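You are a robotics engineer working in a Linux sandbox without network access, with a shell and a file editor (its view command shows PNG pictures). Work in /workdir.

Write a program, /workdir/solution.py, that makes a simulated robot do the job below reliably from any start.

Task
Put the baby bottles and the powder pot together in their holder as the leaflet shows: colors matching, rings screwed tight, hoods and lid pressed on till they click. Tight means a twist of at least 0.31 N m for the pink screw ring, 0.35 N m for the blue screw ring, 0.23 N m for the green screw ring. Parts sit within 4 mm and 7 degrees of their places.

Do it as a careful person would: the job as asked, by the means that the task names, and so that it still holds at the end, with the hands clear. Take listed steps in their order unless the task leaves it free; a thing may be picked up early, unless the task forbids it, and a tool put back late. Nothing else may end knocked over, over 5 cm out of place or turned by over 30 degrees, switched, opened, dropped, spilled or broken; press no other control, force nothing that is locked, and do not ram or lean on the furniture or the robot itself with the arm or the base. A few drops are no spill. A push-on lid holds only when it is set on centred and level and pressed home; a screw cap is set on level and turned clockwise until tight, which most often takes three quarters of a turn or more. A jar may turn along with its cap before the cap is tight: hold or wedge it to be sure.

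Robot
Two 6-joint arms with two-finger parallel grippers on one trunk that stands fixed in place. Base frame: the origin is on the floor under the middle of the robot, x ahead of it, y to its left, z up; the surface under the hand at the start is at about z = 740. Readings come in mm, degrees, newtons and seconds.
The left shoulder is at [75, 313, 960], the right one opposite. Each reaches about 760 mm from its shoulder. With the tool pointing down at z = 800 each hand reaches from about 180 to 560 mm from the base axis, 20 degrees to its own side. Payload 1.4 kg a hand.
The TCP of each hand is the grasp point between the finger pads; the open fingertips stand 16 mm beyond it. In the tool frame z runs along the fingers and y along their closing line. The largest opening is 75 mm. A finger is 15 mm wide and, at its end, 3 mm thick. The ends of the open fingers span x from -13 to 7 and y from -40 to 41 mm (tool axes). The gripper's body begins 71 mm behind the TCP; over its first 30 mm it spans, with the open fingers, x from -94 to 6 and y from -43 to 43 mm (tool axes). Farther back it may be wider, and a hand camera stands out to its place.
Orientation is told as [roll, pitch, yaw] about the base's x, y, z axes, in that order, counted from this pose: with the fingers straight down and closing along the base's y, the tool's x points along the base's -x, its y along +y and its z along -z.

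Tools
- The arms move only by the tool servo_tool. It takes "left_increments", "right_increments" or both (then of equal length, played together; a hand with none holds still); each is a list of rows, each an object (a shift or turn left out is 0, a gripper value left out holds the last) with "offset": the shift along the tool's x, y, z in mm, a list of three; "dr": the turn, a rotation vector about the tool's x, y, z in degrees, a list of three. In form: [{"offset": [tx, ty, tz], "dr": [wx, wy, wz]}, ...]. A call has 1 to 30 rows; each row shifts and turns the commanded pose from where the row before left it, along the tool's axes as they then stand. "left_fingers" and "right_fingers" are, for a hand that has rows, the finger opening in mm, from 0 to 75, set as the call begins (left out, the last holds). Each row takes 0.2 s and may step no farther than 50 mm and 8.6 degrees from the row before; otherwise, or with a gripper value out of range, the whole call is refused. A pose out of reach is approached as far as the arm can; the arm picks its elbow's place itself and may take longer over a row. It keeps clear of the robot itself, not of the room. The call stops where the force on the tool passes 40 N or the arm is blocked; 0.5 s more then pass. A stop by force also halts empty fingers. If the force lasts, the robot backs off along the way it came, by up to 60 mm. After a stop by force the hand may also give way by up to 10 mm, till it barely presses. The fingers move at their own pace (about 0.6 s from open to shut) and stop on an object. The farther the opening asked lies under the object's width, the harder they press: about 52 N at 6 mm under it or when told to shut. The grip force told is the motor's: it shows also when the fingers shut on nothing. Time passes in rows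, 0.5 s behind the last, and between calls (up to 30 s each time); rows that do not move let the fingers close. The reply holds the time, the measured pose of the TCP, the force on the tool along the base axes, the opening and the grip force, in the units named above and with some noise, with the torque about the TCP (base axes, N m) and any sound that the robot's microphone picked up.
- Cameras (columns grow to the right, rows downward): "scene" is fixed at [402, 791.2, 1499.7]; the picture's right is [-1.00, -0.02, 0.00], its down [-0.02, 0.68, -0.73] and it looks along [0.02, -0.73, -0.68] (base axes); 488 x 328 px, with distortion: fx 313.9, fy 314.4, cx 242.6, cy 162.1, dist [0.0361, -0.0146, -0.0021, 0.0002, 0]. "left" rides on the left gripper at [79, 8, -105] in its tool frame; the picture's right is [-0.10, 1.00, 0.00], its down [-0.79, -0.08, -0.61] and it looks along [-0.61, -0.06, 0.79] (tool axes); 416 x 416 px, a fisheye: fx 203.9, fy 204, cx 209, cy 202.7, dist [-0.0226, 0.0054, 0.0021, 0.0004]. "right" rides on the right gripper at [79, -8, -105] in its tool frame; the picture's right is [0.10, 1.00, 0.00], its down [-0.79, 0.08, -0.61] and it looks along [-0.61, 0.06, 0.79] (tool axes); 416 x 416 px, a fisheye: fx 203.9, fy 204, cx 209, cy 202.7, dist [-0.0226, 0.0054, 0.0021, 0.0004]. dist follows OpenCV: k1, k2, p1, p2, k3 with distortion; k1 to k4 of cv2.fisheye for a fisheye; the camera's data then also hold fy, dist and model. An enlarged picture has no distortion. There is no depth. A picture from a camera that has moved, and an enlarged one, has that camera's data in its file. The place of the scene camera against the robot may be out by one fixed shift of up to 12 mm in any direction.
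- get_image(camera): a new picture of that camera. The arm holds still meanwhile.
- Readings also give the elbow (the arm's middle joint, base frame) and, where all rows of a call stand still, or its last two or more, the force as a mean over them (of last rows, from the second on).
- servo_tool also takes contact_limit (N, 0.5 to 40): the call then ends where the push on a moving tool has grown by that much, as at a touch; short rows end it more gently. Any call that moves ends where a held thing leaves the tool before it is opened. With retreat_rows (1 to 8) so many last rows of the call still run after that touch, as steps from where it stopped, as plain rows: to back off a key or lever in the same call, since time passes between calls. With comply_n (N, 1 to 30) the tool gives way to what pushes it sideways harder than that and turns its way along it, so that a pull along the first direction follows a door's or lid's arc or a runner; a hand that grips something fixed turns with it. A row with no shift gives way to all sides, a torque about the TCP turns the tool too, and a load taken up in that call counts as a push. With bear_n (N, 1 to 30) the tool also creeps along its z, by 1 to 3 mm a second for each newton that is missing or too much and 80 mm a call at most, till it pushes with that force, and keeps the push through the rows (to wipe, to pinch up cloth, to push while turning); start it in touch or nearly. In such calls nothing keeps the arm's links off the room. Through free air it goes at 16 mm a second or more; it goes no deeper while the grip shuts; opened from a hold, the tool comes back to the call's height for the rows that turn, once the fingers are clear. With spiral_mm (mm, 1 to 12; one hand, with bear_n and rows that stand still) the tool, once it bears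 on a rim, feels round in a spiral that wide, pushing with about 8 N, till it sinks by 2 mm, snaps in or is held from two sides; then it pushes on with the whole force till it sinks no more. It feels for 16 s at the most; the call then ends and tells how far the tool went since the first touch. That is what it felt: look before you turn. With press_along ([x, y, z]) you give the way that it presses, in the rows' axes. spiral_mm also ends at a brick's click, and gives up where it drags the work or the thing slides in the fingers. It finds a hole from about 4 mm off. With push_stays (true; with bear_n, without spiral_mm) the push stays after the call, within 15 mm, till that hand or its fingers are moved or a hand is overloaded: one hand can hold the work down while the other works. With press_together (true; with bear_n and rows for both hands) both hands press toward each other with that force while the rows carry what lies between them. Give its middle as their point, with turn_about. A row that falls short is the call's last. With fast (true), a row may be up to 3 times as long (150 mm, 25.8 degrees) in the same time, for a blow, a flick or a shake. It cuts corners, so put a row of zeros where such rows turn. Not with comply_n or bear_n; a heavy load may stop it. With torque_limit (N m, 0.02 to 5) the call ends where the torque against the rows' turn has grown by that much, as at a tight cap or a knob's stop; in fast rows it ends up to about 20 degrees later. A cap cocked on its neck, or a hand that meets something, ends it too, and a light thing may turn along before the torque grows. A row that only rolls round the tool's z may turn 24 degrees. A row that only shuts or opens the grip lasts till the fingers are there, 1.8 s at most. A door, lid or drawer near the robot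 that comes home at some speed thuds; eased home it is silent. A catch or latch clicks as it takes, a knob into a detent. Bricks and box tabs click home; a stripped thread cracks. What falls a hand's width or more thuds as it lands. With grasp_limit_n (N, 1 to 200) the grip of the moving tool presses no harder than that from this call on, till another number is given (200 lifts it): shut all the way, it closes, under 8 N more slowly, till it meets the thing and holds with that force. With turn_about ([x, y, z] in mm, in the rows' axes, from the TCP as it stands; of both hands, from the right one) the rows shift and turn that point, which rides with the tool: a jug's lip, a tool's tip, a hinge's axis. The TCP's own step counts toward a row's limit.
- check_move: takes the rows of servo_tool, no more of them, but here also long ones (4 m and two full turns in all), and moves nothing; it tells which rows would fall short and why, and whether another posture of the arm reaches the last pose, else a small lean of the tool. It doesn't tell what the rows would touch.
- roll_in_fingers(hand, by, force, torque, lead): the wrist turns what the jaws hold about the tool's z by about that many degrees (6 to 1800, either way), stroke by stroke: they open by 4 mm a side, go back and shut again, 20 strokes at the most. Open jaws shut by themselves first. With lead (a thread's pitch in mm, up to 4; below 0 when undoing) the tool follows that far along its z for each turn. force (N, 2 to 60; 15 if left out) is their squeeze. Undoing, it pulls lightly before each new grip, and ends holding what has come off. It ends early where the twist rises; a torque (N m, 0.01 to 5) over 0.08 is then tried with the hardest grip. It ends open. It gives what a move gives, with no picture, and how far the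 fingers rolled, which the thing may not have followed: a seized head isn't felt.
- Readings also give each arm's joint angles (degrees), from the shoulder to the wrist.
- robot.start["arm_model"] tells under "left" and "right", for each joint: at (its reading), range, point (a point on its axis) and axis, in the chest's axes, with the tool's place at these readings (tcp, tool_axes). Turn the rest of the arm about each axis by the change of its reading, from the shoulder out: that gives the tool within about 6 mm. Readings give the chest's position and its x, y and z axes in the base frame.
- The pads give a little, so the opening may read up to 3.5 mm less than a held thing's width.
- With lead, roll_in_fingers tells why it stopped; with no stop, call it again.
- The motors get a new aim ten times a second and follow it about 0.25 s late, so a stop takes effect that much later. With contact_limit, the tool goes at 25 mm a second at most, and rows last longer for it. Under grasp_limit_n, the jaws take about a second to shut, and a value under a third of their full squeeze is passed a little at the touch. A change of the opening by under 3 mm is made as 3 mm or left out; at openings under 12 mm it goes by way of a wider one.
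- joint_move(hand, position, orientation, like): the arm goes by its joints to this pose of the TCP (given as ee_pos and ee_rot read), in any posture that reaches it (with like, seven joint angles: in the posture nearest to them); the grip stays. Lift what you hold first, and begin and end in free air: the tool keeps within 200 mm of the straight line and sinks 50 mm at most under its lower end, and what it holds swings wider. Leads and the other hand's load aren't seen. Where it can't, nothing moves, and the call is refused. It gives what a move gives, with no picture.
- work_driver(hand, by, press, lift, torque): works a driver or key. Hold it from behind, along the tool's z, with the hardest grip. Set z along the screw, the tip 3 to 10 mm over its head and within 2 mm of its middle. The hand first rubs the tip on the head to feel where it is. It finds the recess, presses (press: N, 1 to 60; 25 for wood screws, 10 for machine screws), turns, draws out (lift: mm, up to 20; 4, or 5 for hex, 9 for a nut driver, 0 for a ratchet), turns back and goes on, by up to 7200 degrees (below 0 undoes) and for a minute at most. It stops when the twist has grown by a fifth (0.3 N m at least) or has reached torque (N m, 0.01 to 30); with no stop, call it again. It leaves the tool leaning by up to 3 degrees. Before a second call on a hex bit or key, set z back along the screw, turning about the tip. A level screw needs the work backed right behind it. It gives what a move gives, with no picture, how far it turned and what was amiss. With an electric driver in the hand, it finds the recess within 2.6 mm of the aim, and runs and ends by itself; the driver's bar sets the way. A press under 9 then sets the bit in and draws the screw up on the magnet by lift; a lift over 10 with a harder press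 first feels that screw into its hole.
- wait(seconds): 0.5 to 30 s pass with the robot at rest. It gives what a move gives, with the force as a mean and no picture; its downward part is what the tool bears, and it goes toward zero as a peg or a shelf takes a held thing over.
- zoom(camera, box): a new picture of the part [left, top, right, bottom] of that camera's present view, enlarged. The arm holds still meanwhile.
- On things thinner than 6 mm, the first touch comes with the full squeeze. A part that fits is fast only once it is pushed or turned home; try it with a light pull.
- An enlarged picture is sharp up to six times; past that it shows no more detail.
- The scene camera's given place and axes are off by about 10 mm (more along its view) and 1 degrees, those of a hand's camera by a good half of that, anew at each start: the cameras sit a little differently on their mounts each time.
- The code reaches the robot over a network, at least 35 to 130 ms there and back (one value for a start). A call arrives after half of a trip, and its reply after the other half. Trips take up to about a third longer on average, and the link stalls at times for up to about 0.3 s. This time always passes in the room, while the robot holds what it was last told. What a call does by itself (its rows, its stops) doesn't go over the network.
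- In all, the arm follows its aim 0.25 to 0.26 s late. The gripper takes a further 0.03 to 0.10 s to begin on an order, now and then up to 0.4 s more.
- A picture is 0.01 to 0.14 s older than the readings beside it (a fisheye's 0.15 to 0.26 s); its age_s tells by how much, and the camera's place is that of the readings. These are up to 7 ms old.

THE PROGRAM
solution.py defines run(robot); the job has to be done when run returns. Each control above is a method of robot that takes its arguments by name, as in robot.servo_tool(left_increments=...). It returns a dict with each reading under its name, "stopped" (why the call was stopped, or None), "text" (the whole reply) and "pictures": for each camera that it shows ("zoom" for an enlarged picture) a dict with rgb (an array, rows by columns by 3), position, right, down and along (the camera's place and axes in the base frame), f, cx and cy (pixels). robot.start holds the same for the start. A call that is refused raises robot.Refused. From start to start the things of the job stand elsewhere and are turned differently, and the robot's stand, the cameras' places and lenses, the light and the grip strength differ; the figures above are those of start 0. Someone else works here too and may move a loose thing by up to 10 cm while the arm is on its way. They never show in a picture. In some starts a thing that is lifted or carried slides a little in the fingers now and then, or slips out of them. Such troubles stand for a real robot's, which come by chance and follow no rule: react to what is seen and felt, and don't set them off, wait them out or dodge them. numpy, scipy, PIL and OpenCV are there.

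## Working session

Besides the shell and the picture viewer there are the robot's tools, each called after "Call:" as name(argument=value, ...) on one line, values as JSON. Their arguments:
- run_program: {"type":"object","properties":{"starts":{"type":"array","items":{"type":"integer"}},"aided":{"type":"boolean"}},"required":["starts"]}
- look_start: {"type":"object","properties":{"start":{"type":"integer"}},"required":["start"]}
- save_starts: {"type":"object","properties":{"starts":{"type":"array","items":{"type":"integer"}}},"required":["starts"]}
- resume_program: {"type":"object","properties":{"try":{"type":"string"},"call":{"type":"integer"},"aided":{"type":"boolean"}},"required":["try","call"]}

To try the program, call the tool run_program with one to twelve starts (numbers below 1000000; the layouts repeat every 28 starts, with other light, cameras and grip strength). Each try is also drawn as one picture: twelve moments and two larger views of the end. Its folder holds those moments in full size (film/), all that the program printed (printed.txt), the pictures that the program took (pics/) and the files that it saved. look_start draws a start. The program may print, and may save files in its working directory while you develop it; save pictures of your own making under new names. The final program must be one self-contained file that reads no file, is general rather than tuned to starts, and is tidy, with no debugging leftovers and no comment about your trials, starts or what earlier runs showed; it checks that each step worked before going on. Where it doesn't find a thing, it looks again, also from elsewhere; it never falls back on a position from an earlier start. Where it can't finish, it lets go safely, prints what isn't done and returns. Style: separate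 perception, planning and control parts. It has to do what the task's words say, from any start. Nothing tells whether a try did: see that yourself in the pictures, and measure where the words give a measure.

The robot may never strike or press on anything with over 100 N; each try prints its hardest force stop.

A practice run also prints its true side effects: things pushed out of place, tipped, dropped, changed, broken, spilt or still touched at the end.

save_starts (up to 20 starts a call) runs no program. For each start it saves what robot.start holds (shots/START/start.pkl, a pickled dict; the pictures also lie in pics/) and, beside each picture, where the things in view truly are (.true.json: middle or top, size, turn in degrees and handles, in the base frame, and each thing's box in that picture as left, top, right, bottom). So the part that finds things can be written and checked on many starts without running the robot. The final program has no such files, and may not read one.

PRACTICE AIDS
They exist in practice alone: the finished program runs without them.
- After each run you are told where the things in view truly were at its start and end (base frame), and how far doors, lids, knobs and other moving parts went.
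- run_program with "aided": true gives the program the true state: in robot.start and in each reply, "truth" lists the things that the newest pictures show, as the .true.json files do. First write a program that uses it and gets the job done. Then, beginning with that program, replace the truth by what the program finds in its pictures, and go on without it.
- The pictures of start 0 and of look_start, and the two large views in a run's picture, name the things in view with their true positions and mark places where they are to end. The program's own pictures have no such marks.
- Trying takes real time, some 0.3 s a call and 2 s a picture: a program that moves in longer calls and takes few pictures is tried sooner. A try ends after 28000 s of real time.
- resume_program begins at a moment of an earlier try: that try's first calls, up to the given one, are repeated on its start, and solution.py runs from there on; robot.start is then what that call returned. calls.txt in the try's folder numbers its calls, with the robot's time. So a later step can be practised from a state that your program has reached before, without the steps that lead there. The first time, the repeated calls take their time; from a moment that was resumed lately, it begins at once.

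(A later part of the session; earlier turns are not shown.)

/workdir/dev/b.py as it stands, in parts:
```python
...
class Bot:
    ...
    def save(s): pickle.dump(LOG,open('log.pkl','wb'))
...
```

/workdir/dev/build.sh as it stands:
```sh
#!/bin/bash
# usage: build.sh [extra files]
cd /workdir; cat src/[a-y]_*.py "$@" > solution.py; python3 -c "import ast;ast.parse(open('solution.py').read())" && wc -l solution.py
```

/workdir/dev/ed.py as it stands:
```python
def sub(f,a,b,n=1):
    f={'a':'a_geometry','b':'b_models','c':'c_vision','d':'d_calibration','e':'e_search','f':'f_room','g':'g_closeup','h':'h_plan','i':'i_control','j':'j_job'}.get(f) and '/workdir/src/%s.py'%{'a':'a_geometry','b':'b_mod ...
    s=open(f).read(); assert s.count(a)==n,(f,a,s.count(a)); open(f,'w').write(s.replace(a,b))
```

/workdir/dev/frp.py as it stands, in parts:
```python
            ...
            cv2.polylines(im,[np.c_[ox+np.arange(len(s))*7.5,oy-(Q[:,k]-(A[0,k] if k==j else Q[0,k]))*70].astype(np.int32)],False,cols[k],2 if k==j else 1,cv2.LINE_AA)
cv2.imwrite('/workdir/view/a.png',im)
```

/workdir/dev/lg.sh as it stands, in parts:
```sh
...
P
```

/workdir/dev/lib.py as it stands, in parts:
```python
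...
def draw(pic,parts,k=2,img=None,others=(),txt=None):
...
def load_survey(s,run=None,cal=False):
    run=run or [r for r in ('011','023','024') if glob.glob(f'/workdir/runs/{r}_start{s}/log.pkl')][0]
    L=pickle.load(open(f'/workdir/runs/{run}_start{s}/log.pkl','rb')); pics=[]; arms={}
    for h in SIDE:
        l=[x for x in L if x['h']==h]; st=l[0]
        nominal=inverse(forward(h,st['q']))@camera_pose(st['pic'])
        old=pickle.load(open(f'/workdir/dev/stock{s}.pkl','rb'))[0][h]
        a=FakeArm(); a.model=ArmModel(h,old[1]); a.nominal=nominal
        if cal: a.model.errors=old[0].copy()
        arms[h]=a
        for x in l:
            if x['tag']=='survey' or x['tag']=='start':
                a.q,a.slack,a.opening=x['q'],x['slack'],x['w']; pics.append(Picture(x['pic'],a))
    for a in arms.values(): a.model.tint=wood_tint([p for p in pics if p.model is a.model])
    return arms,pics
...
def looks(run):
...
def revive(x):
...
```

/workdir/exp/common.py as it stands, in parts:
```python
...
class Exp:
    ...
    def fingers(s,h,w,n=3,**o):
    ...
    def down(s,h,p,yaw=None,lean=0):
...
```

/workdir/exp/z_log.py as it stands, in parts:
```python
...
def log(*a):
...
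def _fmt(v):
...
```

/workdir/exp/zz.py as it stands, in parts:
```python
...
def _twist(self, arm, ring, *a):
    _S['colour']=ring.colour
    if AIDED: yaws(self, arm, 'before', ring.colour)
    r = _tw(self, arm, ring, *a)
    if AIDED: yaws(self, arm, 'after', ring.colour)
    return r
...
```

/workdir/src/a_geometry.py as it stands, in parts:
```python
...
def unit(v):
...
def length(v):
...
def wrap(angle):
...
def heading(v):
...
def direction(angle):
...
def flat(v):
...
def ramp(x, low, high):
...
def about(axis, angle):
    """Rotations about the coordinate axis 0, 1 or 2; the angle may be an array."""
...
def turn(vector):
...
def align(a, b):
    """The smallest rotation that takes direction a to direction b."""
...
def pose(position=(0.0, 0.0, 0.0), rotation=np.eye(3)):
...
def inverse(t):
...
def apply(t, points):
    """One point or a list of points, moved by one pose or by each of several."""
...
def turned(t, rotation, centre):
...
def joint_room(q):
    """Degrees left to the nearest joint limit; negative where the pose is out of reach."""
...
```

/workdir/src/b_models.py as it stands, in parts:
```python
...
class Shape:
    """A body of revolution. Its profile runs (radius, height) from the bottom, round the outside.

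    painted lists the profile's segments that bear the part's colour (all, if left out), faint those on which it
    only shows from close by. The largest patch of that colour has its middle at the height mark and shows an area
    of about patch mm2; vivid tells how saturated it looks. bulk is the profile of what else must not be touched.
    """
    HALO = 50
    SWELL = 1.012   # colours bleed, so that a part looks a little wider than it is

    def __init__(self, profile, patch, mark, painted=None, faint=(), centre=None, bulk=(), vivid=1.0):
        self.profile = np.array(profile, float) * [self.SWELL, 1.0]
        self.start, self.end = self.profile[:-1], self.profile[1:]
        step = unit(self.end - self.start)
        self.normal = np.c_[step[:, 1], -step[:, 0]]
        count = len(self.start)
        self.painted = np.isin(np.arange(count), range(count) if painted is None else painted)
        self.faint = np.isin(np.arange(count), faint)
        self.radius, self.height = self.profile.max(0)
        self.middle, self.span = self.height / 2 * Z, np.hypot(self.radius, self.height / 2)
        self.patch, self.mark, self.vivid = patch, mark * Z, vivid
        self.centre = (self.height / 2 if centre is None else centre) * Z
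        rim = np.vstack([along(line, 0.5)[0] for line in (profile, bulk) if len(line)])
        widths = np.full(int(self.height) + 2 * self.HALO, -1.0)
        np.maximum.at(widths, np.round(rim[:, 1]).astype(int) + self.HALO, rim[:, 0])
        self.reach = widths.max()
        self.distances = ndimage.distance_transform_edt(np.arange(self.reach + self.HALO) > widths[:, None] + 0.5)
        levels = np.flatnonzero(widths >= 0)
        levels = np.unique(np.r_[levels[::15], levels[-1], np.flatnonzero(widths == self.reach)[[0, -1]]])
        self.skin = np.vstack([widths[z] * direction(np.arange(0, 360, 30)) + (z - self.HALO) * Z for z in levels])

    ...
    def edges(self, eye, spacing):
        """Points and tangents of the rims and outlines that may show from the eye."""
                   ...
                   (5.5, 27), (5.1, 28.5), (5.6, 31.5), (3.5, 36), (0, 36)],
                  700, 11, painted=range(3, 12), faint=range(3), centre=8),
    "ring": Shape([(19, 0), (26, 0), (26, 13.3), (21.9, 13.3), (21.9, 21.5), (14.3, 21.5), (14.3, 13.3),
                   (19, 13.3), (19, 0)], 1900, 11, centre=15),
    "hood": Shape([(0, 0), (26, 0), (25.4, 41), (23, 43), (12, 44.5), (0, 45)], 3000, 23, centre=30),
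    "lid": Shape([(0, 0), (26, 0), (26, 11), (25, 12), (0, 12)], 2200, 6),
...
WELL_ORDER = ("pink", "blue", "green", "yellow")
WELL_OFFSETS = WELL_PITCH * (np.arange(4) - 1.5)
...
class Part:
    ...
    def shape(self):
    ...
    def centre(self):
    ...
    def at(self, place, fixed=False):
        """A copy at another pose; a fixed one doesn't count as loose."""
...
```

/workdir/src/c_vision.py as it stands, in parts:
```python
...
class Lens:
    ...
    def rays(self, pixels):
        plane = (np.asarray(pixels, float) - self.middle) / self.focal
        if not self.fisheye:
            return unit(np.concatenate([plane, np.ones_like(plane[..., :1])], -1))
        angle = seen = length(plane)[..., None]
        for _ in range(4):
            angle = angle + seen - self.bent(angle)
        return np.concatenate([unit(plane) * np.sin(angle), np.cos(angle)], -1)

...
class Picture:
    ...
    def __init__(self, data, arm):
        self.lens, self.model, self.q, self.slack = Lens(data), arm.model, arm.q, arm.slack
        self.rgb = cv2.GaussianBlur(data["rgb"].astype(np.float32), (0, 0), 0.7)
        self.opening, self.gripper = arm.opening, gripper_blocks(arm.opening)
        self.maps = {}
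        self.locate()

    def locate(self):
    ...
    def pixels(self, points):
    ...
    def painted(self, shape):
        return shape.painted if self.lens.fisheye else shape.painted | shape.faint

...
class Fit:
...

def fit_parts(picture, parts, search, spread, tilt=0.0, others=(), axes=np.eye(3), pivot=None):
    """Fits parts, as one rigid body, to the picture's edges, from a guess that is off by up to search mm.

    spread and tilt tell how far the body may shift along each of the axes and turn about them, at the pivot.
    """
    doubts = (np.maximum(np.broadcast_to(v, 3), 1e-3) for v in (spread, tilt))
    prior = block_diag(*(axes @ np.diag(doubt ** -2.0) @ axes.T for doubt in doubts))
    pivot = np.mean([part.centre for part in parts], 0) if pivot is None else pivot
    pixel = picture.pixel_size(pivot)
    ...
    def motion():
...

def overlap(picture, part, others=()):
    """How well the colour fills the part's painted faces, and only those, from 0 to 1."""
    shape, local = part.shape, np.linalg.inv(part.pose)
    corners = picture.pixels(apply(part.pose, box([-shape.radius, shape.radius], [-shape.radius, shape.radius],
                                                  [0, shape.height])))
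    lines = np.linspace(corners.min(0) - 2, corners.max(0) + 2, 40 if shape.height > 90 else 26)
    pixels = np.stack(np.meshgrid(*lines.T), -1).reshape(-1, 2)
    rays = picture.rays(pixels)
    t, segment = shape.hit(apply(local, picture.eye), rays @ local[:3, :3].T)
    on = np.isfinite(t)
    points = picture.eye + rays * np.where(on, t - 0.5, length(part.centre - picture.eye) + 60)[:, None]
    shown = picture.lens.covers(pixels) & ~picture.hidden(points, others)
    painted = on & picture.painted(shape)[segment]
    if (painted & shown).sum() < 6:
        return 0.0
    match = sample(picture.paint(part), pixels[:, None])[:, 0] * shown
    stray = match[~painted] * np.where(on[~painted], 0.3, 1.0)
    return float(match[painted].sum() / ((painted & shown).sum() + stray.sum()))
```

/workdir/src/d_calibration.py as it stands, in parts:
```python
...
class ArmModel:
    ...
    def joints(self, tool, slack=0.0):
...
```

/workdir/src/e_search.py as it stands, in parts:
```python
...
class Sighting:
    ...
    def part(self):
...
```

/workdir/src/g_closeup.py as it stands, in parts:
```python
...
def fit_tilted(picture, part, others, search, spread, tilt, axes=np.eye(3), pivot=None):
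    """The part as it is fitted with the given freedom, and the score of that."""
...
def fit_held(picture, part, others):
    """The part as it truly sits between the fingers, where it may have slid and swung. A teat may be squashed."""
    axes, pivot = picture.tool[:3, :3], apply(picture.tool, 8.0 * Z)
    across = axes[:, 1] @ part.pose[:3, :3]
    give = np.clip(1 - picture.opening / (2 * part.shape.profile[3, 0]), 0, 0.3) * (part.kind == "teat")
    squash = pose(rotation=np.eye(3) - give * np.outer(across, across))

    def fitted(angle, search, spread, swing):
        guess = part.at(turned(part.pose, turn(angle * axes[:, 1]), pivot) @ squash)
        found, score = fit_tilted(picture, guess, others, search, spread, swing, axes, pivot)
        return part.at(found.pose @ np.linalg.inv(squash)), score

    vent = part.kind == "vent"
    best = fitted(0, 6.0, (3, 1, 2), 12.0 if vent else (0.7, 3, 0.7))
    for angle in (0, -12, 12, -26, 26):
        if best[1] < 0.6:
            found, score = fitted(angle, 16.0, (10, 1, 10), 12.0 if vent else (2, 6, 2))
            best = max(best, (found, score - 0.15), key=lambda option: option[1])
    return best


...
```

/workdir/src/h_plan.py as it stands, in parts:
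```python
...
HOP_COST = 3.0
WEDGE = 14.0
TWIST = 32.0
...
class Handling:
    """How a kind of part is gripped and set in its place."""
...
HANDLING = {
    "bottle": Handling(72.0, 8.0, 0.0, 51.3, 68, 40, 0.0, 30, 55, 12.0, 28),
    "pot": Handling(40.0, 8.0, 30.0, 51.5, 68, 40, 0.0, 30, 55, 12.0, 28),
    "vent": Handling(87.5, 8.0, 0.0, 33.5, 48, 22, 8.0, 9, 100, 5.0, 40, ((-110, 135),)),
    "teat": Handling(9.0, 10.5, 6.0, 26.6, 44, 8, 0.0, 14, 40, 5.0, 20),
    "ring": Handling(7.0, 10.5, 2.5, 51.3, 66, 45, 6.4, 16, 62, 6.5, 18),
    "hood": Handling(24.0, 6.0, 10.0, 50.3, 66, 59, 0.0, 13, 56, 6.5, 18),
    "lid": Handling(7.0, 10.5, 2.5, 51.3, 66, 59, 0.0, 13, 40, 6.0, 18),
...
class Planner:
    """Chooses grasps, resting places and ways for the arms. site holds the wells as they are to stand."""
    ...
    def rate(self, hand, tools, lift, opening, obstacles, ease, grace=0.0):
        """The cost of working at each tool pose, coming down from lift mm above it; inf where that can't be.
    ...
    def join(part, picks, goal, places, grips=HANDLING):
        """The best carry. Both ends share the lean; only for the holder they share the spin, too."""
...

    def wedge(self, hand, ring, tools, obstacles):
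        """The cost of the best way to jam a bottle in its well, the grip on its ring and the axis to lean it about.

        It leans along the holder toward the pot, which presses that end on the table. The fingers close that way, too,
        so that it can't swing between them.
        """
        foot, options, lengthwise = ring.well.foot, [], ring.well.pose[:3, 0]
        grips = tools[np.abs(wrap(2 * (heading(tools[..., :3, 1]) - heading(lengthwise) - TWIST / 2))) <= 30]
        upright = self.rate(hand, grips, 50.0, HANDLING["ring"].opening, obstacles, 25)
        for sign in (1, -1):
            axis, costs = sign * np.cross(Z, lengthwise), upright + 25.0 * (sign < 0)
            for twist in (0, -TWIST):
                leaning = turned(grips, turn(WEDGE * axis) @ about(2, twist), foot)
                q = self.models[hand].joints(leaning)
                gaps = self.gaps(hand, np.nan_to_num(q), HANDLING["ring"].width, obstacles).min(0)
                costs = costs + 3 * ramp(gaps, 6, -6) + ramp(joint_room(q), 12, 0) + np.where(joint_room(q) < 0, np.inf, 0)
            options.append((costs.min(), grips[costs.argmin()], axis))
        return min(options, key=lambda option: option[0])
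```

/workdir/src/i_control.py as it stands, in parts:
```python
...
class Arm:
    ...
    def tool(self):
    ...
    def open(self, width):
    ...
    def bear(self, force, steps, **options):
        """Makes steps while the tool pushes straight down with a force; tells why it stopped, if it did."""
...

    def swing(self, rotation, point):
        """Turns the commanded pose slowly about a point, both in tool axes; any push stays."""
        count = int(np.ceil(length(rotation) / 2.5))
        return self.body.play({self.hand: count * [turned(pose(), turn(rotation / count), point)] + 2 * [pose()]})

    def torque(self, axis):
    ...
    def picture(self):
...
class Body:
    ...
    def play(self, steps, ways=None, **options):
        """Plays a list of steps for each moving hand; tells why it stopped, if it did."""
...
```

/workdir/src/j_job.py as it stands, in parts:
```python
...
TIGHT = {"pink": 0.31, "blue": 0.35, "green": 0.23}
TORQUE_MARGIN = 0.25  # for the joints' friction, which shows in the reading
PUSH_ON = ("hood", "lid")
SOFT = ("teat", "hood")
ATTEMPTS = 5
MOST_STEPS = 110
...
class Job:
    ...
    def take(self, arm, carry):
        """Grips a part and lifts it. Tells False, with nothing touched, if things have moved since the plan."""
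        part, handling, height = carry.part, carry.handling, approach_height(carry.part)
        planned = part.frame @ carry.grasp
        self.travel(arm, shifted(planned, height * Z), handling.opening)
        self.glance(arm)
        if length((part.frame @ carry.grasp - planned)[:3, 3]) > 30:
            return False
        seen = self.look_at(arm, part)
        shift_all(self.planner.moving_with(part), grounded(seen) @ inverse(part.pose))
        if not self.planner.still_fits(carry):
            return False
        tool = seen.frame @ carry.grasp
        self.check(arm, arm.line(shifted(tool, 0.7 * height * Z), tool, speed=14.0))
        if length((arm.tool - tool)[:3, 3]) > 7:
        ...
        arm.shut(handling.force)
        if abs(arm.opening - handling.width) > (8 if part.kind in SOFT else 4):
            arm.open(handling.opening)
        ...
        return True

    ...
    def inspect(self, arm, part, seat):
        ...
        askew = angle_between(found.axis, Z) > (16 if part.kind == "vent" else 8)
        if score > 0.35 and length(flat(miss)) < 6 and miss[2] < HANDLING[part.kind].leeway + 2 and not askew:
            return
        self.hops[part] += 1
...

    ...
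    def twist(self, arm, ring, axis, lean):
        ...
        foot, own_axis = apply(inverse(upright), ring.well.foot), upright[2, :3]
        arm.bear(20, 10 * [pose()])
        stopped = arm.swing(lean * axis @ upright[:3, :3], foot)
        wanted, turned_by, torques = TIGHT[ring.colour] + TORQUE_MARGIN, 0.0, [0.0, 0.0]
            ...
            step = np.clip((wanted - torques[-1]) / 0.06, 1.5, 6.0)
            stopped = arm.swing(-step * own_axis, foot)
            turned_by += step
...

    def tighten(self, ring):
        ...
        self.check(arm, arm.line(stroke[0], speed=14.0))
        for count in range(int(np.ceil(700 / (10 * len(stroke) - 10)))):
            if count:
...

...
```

```bash
cd /workdir && W=170 dev/lg.sh 037_start2 "take . Carry.*(hood|lid)" 0 22 2 2>/dev/null | grep -v "^--" | cut -c1-170
```

```text
42.3 #39 take R Carry(right green hood@[322.5 66.9 770.]/0 lean 0 -> rest [343. -412. 770.] lean 0 cost 0.6)
79.9 #45 ~ judge pic23 Sight 0.72 green hood@[323.7 67.7 772.4]/0 d[1.2 0.9 2.4] [pink baby bottle [360, 172, 796] yaw 95 tilt 0 z[740, 852]]
83.8 #47 centre [-1.2 -3.1 -2.9] -> [1.6 0.8 -3.8] 1
85.8 #48 . r 6 g=59  T[322.5 67.1 776.3] yaw 0 lean 0 F [-0.04, 0.37, 0.47] w 44
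87.3 #49 take -> True
87.3 #49 relay R green hood@[343. -412. 770.]/0
92.6 #51 look_at_held R
92.6 #52 ~ ft pic25 green hood@[344. -413.9 812.6]/15 d[3.8 -1.7 -4.3] score 0.59 [rubber teat [334, -320, 758] yaw -177 tilt 0 z[740, 776]]+
92.6 #52 look_at_held -> None inside [0.6 4.2 34.8] axis [-6. -3. -100.]
96.9 #55 . r 4 bear_n=4 T[343.1 -416.5 776.4] yaw 0 lean 3 F [0.14, -0.45, 4.77] w 44
100.4 #58 === step, cpu 47
100.4 #58 take R Carry(right blue bottle@[357.4 -47.2 820.]/0 lean 0 -> rest [299. -60. 820.] lean 0 cost 0)
108.7 #62 ~ judge pic27 Sight 0.67 blue bottle@[357.6 -46.8 820.2]/0 d[0.2 0.4 0.2] [blue baby bottle [352, -50, 796] yaw 70 tilt 0 z[740, 852]]
112.7 #64 centre [-0.1 -2.4 -3.] -> [0.5 -1.2 -2.9] 1
115.1 #65 . r 6 g=40  T[357.5 -46.3 823.4] yaw 40 lean 0 F [0.43, 0.28, 0.07] w 51
116.7 #66 take -> True
116.7 #66 relay R blue bottle@[299. -60. 820.]/0
117.8 #68 look_at_held R
117.8 #69 ~ ft pic29 blue bottle@[301.6 -60.7 866.8]/0 d[-0. 0.2 1.1] score 0.49 [blue baby bottle [297, -65, 842] yaw 70 tilt 0 z[786, 898]]+
117.8 #69 look_at_held -> None inside [0.3 1.1 82.1] axis [-0. -1. -100.]
122.5 #72 . r 4 bear_n=4 T[300.4 -59.8 822.8] yaw 39 lean 0 F [0.48, -0.05, 4.07] w 51
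126 #75 === step, cpu 53
126 #75 take R Carry(right green well@[465.1 -23.7 768.]/0 lean 7 -> rest [415. -51. 768.] lean 7 cost 0.1)
1115.6 #684 take L Carry(left yellow lid@[437.9 374.6 746.]/0 lean 0 -> rest [299. 72. 746.] lean 0 cost 0.9)
1127.6 #688 ~ judge pic129 Sight 0.99 yellow lid@[439.4 376.4 747.8]/0 d[1.5 1.7 1.8] [pot lid [435, 370, 746] yaw -159 tilt 0 z[740, 753]]
1131.1 #690 centre [1.4 1.5 0.8] -> [-0.4 1. -0.3] 1
1133 #691 . l 6 g=59  T[441.1 375.7 759.4] yaw 9 lean 0 F [-0.47, -0.09, -0.07] w 51.3
1134.6 #692 take -> True
1134.6 #692 relay L yellow lid@[299. 72. 746.]/0
1140 #694 look_at_held L
1140 #695 ~ ft pic131 yellow lid@[297.3 74.1 792.3]/1 d[0.1 -0.1 0.2] score 0.97 [pot lid [291, 72, 791] yaw 117 tilt 0 z[784, 797]]
1140 #695 look_at_held -> None inside [1.4 0. 17.4] axis [0. 1. -100.]
1144.1 #698 . l 4 bear_n=4 T[299.6 71.7 759.2] yaw -74 lean 0 F [0.38, 0.21, 4.81] w 51.3
1147.6 #701 === step, cpu 133
1147.6 #701 take R Carry(right yellow lid@[299.3 73.1 746.]/0 lean 0 -> seat [458. -145. 806.] lean 0 cost 0.8)
1159.9 #706 ~ review pic132 moved ['pink well [19. -7. 0.]', 'blue well [12. -9. 0.]', 'green well [5. -10. 0.]', 'yellow well [-2. -11. 0.]', 'pink ring [19. -7. 0.]', '
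1159.9 #707 ~ judge pic133 Sight 0.98 yellow lid@[297.2 74.6 747.9]/0 d[-2.1 1.4 1.9] [pot lid [293, 71, 746] yaw 117 tilt 0 z[740, 753]]
1164.8 #710 centre [-0.7 2.9 1.6] -> [-0.6 0. -0.1] 2
1166.8 #711 . r 6 g=59  T[297.9 74.7 759.5] yaw 89 lean 1 F [-0.05, -0.25, -0.02] w 50.6
1168.4 #712 take -> True
1168.4 #712 seat R yellow well@[456.1 -155.9 768.]/0
1168.4 #712 sight_seat R yellow well@[456.1 -155.9 768.]/0
1176.2 #715 look_at_held R
1176.2 #716 ~ ft pic135 yellow lid@[483.9 -199.5 850.7]/1 d[0.1 0.2 0.7] score 0.99 [pot lid [477, -204, 850] yaw 2 tilt 1 z[843, 857]]
1176.2 #716 look_at_held -> None inside [0.3 0.1 16.9] axis [-1. 1. -100.]
1176.2 #717 ~ fit_parts pic136 ['pot'] Fit q0.56 s0.98 d[0.1 0.1 0.8]
```

```bash
cd /workdir/dev && cat > hs.py <<'E'
import sys; sys.path.insert(0,'/workdir/dev')
from lib import *
ims=[]
for run in ('037_start20','037_start2'):
    for x in looks(run):
        if x['held'] is None or x['data'].get('model')=='fisheye': continue
        pic,P=revive(x); part=P[x['held']]
        if part.kind!='hood': continue
        if length(pic.pixels(part.centre)-pic.lens.size/2)>60: continue
        others=[p for p in P if p is not part]
        axes, pivot = pic.tool[:3, :3], apply(pic.tool, 8.0 * Z)
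        ins=inverse(pic.tool)@part.pose; ins[1,3]=0; ins[:3,:3]=align(ins[:3,2],unit(ins[:3,2]*[1,0,1]))@ins[:3,:3]; part.pose=pic.tool@ins
        across = axes[:, 1] @ part.pose[:3, :3]; side=np.cross(Z,across)
        out=[]
        for give,bulge in ((0,0),(.10,0),(.14,0),(.14,.07),(.14,.14),(.10,.10)):
            sq=pose(rotation=np.eye(3)-give*np.outer(across,across)+bulge*np.outer(side,side))
            f,s=fit_tilted(pic,part.at(part.pose@sq),others,8.0,(4,1,3),(0.7,4,0.7),axes,pivot)
            i=inverse(pic.tool)@f.pose; out.append('%.2f%s'%(s,i[:3,3].round(0)))
            if (give,bulge)==(.14,.07) and len(ims)<6: ims.append(draw(pic,[f],k=400/pic.rgb.shape[1],others=others)[:400,:400])
        print(run[-2:],x['n'],x['w'],' '.join(out).replace('. ',' ').replace('  ',' '))
while len(ims)%3: ims.append(0*ims[0])
Image.fromarray(np.vstack([np.hstack(ims[i:i+3]) for i in range(0,len(ims),3)])).save('/workdir/view/a.png')
E
OMP_NUM_THREADS=1 python3 hs.py 2>&1 | cut -c1-200
```

```text
20 150 43.8 0.32[ 3 0 28.] 0.52[ 3 -0 27.] 0.51[ 6 -0 23.] 0.45[ 3 0 25.] 0.36[ 2 0 25.] 0.53[ 1 0 29.]
20 187 50.6 0.56[ 9 1 29.] 0.45[18 -1 26.] 0.43[10 3 25.] 0.40[11 3 24.] 0.46[12 2 22.] 0.39[ 9 -2 25.]
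20 193 50.6 0.29[ 1 -1 29.] 0.31[ 3 0 28.] 0.32[ 4 -0 24.] 0.29[ 3 -0 26.] 0.40[ 2 -1 19.] 0.39[-1 -0 22.]
20 201 43.5 0.44[ 3 -3 26.] 0.66[ 4 -1 25.] 0.80[ 3 0 26.] 0.67[ 2 0 28.] 0.68[ 0 0 31.] 0.76[ 1 0 30.]
t2 25 44.0 0.57[ 2 -4 31.] 0.62[-2 1 37.] 0.79[-0 0 34.] 0.72[-3 0 37.] 0.75[-2 -0 30.] 0.65[-3 1 34.]
t2 140 43.8 0.53[ 2 -2 26.] 0.77[ 2 0 27.] 0.92[ 2 0 27.] 0.82[ 1 0 28.] 0.73[ 2 -0 29.] 0.93[-2 0 32.]
t2 145 43.6 0.57[ 6 4 27.] 0.74[ 2 1 32.] 0.97[ 3 0 30.] 0.80[ 3 0 32.] 0.73[ 4 0 32.] 0.96[ 1 -0 35.]
t2 148 50.2 0.83[ 4 0 31.] 0.69[12 1 24.] 0.59[ 5 3 30.] 0.57[ 8 2 28.] 0.57[15 1 23.] 0.56[13 0 23.]
t2 156 43.3 0.41[ 6 4 28.] 0.43[ 4 1 30.] 0.54[ 5 -0 29.] 0.46[ 2 -0 31.] 0.40[ 1 0 32.] 0.49[ 1 -0 34.]
```

View /workdir/view/a.png

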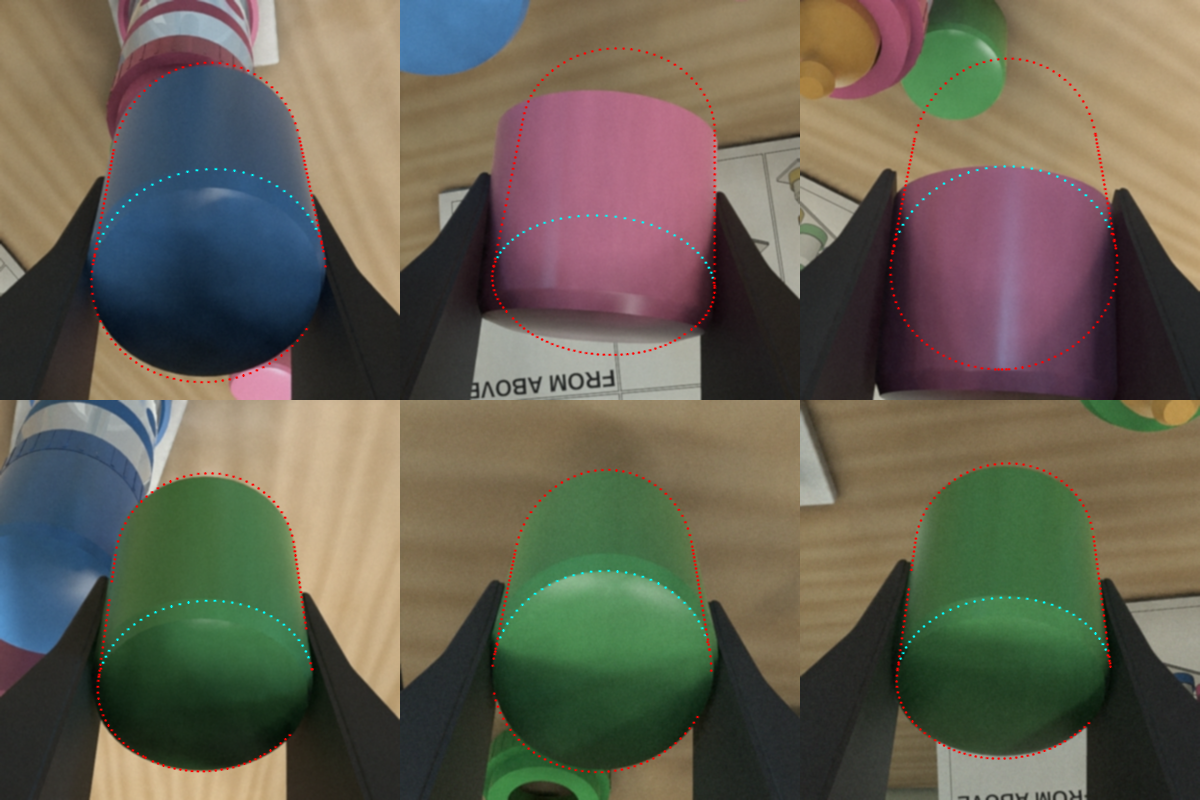

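```bash
cd /workdir/dev && cat > ss.py <<'E'
import sys; sys.path.insert(0,'/workdir/dev')
from lib import *
ims=[]
L=looks(sys.argv[1])
for n in sys.argv[2:]:
    x=[l for l in L if l['n']==int(n)][0]; pic,P=revive(x)
    pl=Planner({},None,P)
    well=min(pl.wells,key=lambda w: length(pic.pixels(pl.stack(w)[-1].centre)-pic.lens.size/2))
    stack=[p for p in pl.stack(well)]
    if x['held'] is not None: stack=[p for p in stack if p is not P[x['held']]]
    bare = stack[-1].kind in ("well", "bottle"); shown = stack if bare else stack[1:]; others=pl.others(*shown)
    fit = fit_parts(pic, shown, 10.0, (10, 10, 2.0), 0.0 if bare else (1.5, 1.5, 0), others)
    moved=[p.at(fit.motion@p.pose) for p in shown]
    print(n,'%.2f'%fit.quality,(moved[-1].centre-shown[-1].centre).round(1),moved[-1].centre.round(1),'%.2f'%overlap(pic,moved[-1],others))
    ims.append(draw(pic,moved,k=500/pic.rgb.shape[1],others=others+moved)[:500,:500])
while len(ims)%3 and len(ims)>3: ims.append(0*ims[0])
Image.fromarray(np.vstack([np.hstack(ims[i:i+3]) for i in range(0,len(ims),3)])).save('/workdir/view/a.png')
E
OMP_NUM_THREADS=1 python3 ss.py 037_start8 138 141 144
```

```text
138 0.24 [ 2.5 -1.6 -1.4] [243.   -7.5 871.6] 0.68
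141 0.55 [-2.  -1.   2.7] [237.8 -11.  875.7] 0.79
144 0.25 [-3.4  3.  -5. ] [235.9  -5.6 868. ] 0.65
```

View /workdir/view/a.png

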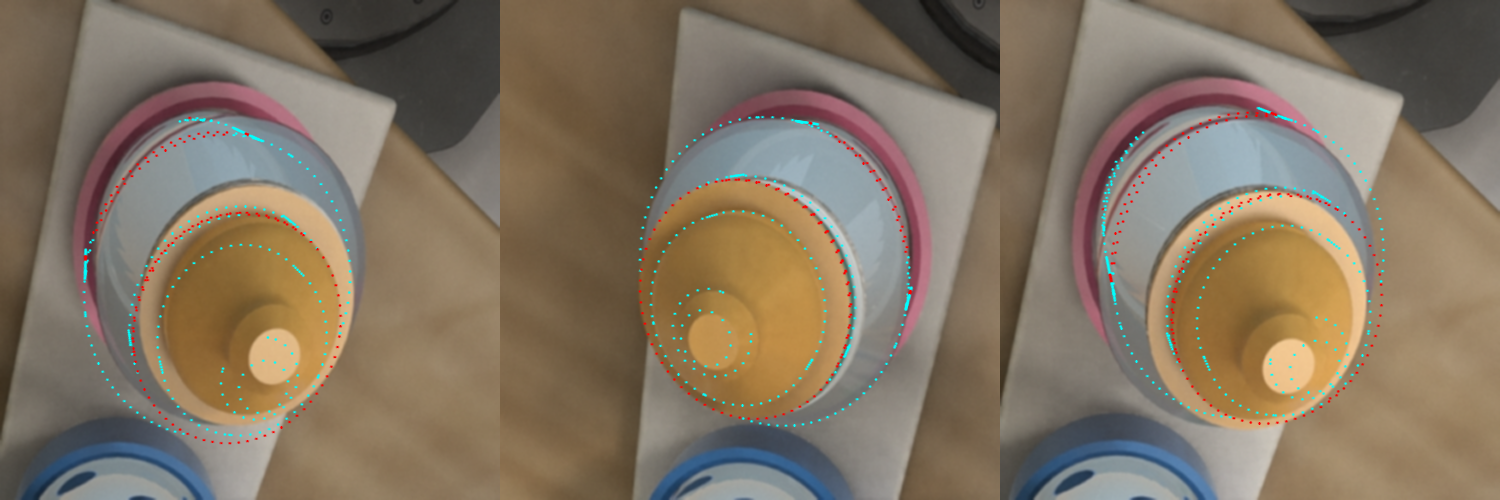

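```bash
cd /workdir/dev && cat > e1.py <<'E'
from ed import sub
sub('c','''        angle = seen = length(plane)[..., None]
''','''        angle = seen = np.minimum(length(plane), 1.6)[..., None]
''')
sub('c','''        self.maps = {}
        self.locate()''','''        self.maps, self.shows_faint = {}, False
        self.locate()''')
sub('c','''        return shape.painted if self.lens.fisheye else shape.painted | shape.faint''','''        return shape.painted | shape.faint if self.shows_faint else shape.painted''')
sub('c','''def fit_parts(picture, parts, search, spread, tilt=0.0, others=(), axes=np.eye(3), pivot=None):''','''def fit_edges(picture, parts, search, spread, tilt=0.0, others=(), axes=np.eye(3), pivot=None):''')
sub('c','''def overlap(picture, part, others=()):''','''def fit_parts(picture, parts, *settings):
    """Fits the parts' edges. From close by, faint faces may or may not show their colour; the better reading counts."""
    either, options = not picture.lens.fisheye and any(part.shape.faint.any() for part in parts), []
    for picture.shows_faint in (False, True)[:1 + either]:
        options.append((fit_edges(picture, parts, *settings), picture.shows_faint))
    fit, picture.shows_faint = max(options, key=lambda option: option[0].quality)
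    return fit


def overlap(picture, part, others=()):''')
sub('b','''of about patch mm2; vivid tells how saturated it looks. bulk is the profile of what else must not be touched.
''','''of about patch mm2; vivid tells how saturated it looks. bulk is the profile of what else must not be touched.
    soft is the width at which a part is gripped that gives in the fingers.
''')
sub('b','centre=None, bulk=(), vivid=1.0):','centre=None, bulk=(), vivid=1.0, soft=0.0):')
sub('b','self.patch, self.mark, self.vivid = patch, mark * Z, vivid','self.patch, self.mark, self.vivid, self.soft = patch, mark * Z, vivid, soft')
sub('b','faint=range(3), centre=8),','faint=range(3), centre=8, soft=27.1),')
sub('b','3000, 23, centre=30),','3000, 23, centre=30, soft=50.8),')
sub('g','''where it may have slid and swung. A teat may be squashed."""''','''where it may have slid, swung and been squashed."""''')
sub('g','''    give = np.clip(1 - picture.opening / (2 * part.shape.profile[3, 0]), 0, 0.3) * (part.kind == "teat")''','''    give = np.clip(1 - picture.opening / part.shape.soft, 0, 0.3) if part.shape.soft else 0.0''')
sub('j','SOFT = ("teat", "hood")\n','')
sub('j','(8 if part.kind in SOFT else 4)','(8 if part.shape.soft else 4)')
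sub('h','"hood": Handling(24.0, 6.0, 10.0, 50.3, 66, 59,','"hood": Handling(24.0, 6.0, 10.0, 50.3, 66, 40,')
E
python3 e1.py; OMP_NUM_THREADS=1 python3 ss.py 037_start8 138 141 144; grep -n "fit_parts" ../src/*.py | cut -c1-170
```

```text
138 0.62 [-1.4 -3.2  1.9] [239.2  -9.2 874.9] 0.88
141 0.55 [-2.  -1.   2.7] [237.8 -11.  875.7] 0.79
144 0.65 [-1.9 -1.6  2.4] [237.4 -10.2 875.4] 0.90
../src/c_vision.py:270:def fit_parts(picture, parts, *settings):
../src/e_search.py:60:    fit = fit_parts(picture, [part], search, (30, 30, loose), tilt, others)
../src/g_closeup.py:36:        fit = fit_parts(picture, [part], search, spread, tilt, others, axes, pivot)
../src/g_closeup.py:96:        fit = fit_parts(picture, [p for p in moved if p.kind == "well"], 9.0, (15, 15, 2), (0, 0, 4),
../src/j_job.py:147:        fit = fit_parts(picture, shown, 10.0, (10, 10, 2.0), 0.0 if bare else (1.5, 1.5, 0), others)
```

View /workdir/view/a.png

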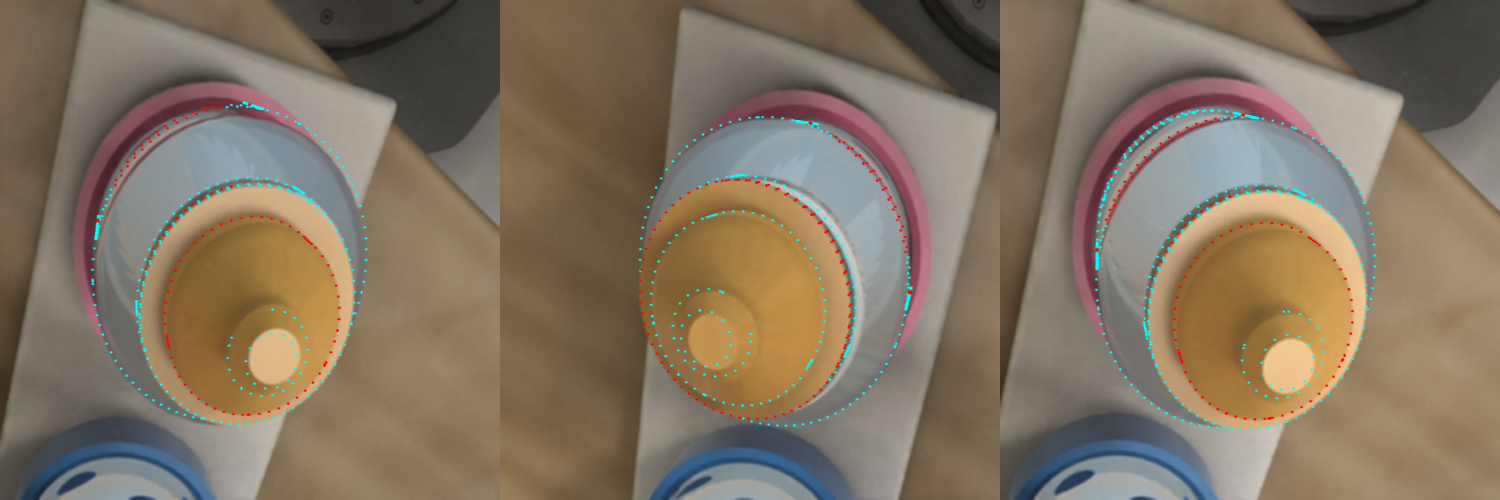

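```bash
cd /workdir/dev && cat > e2.py <<'E'
from ed import sub
import re
p='/workdir/src/h_plan.py'; s=open(p).read()
i=s.index('    def wedge(self, hand, ring, tools, obstacles):')
s=s[:i]+'''    def wedge(self, hand, ring, tools, obstacles):
        """The cost of the best way to jam a bottle in its well, the grip on its ring and the axis to lean it about.

        It leans the way that the fingers close, so that it can't swing between them. The holder stands firmest when
        that is along it and not toward a near end, but the fingers have to stay clear of the next stack.
        """
        well, handling, grips = ring.well, HANDLING["ring"], np.concatenate(2 * [tools.reshape(-1, 4, 4)])
        toward = direction(heading(grips[:, :3, 1]) - TWIST / 2 + np.repeat([0, 180], len(grips) // 2))
        lengthwise, across, _ = (toward @ well.pose[:3, :3]).T
        costs = self.rate(hand, grips, 50.0, handling.opening, obstacles, 25) + 6 * across ** 2
        costs += 25 * ramp(lengthwise * WELL_OFFSETS[WELL_ORDER.index(well.colour)], 0, 120) ** 3
        axes = np.cross(Z, toward)
        for twist in (0, -TWIST / 2, -TWIST):
            q = self.models[hand].joints(turned(grips, turn(WEDGE * axes) @ about(2, twist), well.foot))
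            gaps = self.gaps(hand, np.nan_to_num(q), handling.width, obstacles).min(0)
            costs += ramp(gaps, 12, 4) + 15 * ramp(gaps, 4, -6) + ramp(joint_room(q), 12, 0)
            costs[joint_room(q) < 0] = np.inf
        return costs.min(), grips[costs.argmin()], axes[costs.argmin()]
'''
open(p,'w').write(s)
sub('h','WEDGE = 14.0','WEDGE = 16.0')
sub('j','TORQUE_MARGIN = 0.25 ','TORQUE_MARGIN = 0.35 ')
sub('j','np.ceil(700 / ','np.ceil(860 / ')
sub('i','''    def swing(self, rotation, point):
        """Turns the commanded pose slowly about a point, both in tool axes; any push stays."""
        count = int(np.ceil(length(rotation) / 2.5))
        return self.body.play({self.hand: count * [turned(pose(), turn(rotation / count), point)] + 2 * [pose()]})
''','''    def swing(self, rotation, point, force):
        """Turns the tool slowly about a point, both in tool axes, while it pushes down."""
        count = int(np.ceil(length(rotation) / 2.5))
        return self.bear(force, count * [turned(pose(), turn(rotation / count), point)] + 2 * [pose()])
''')
sub('j','''        arm.bear(20, 10 * [pose()])
        stopped = arm.swing(lean * axis @ upright[:3, :3], foot)''','''        arm.bear(20, 8 * [pose()])
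        stopped = arm.swing(lean * axis @ upright[:3, :3], foot, 25)''')
sub('j','stopped = arm.swing(-step * own_axis, foot)','stopped = arm.swing(-step * own_axis, foot, 25)')
sub('j','''        if score > 0.35 and length(flat(miss)) < 6 and miss[2] < HANDLING[part.kind].leeway + 2 and not askew:
            return''','''        high = miss[2] > HANDLING[part.kind].leeway + 2 and part.kind != "ring"   # screwing will show that
        if score > 0.35 and length(flat(miss)) < 6 and not high and not askew:
            return''')
E
python3 e2.py; cd ..; python3 - <<'E'
p='/workdir/exp/zz.py'; s=open(p).read()
s=s.replace("    _S['colour']=ring.colour\n","    _S['colour']=ring.colour; log('wedge dir %.0f' % wrap(heading(np.cross(a[0],Z))-heading(ring.well.pose[:3,0])), _fmt(arm.tool))\n")
open(p,'w').write(s)
E
dev/build.sh exp/z_log.py exp/zz.py
```

```text
2660 solution.py
```

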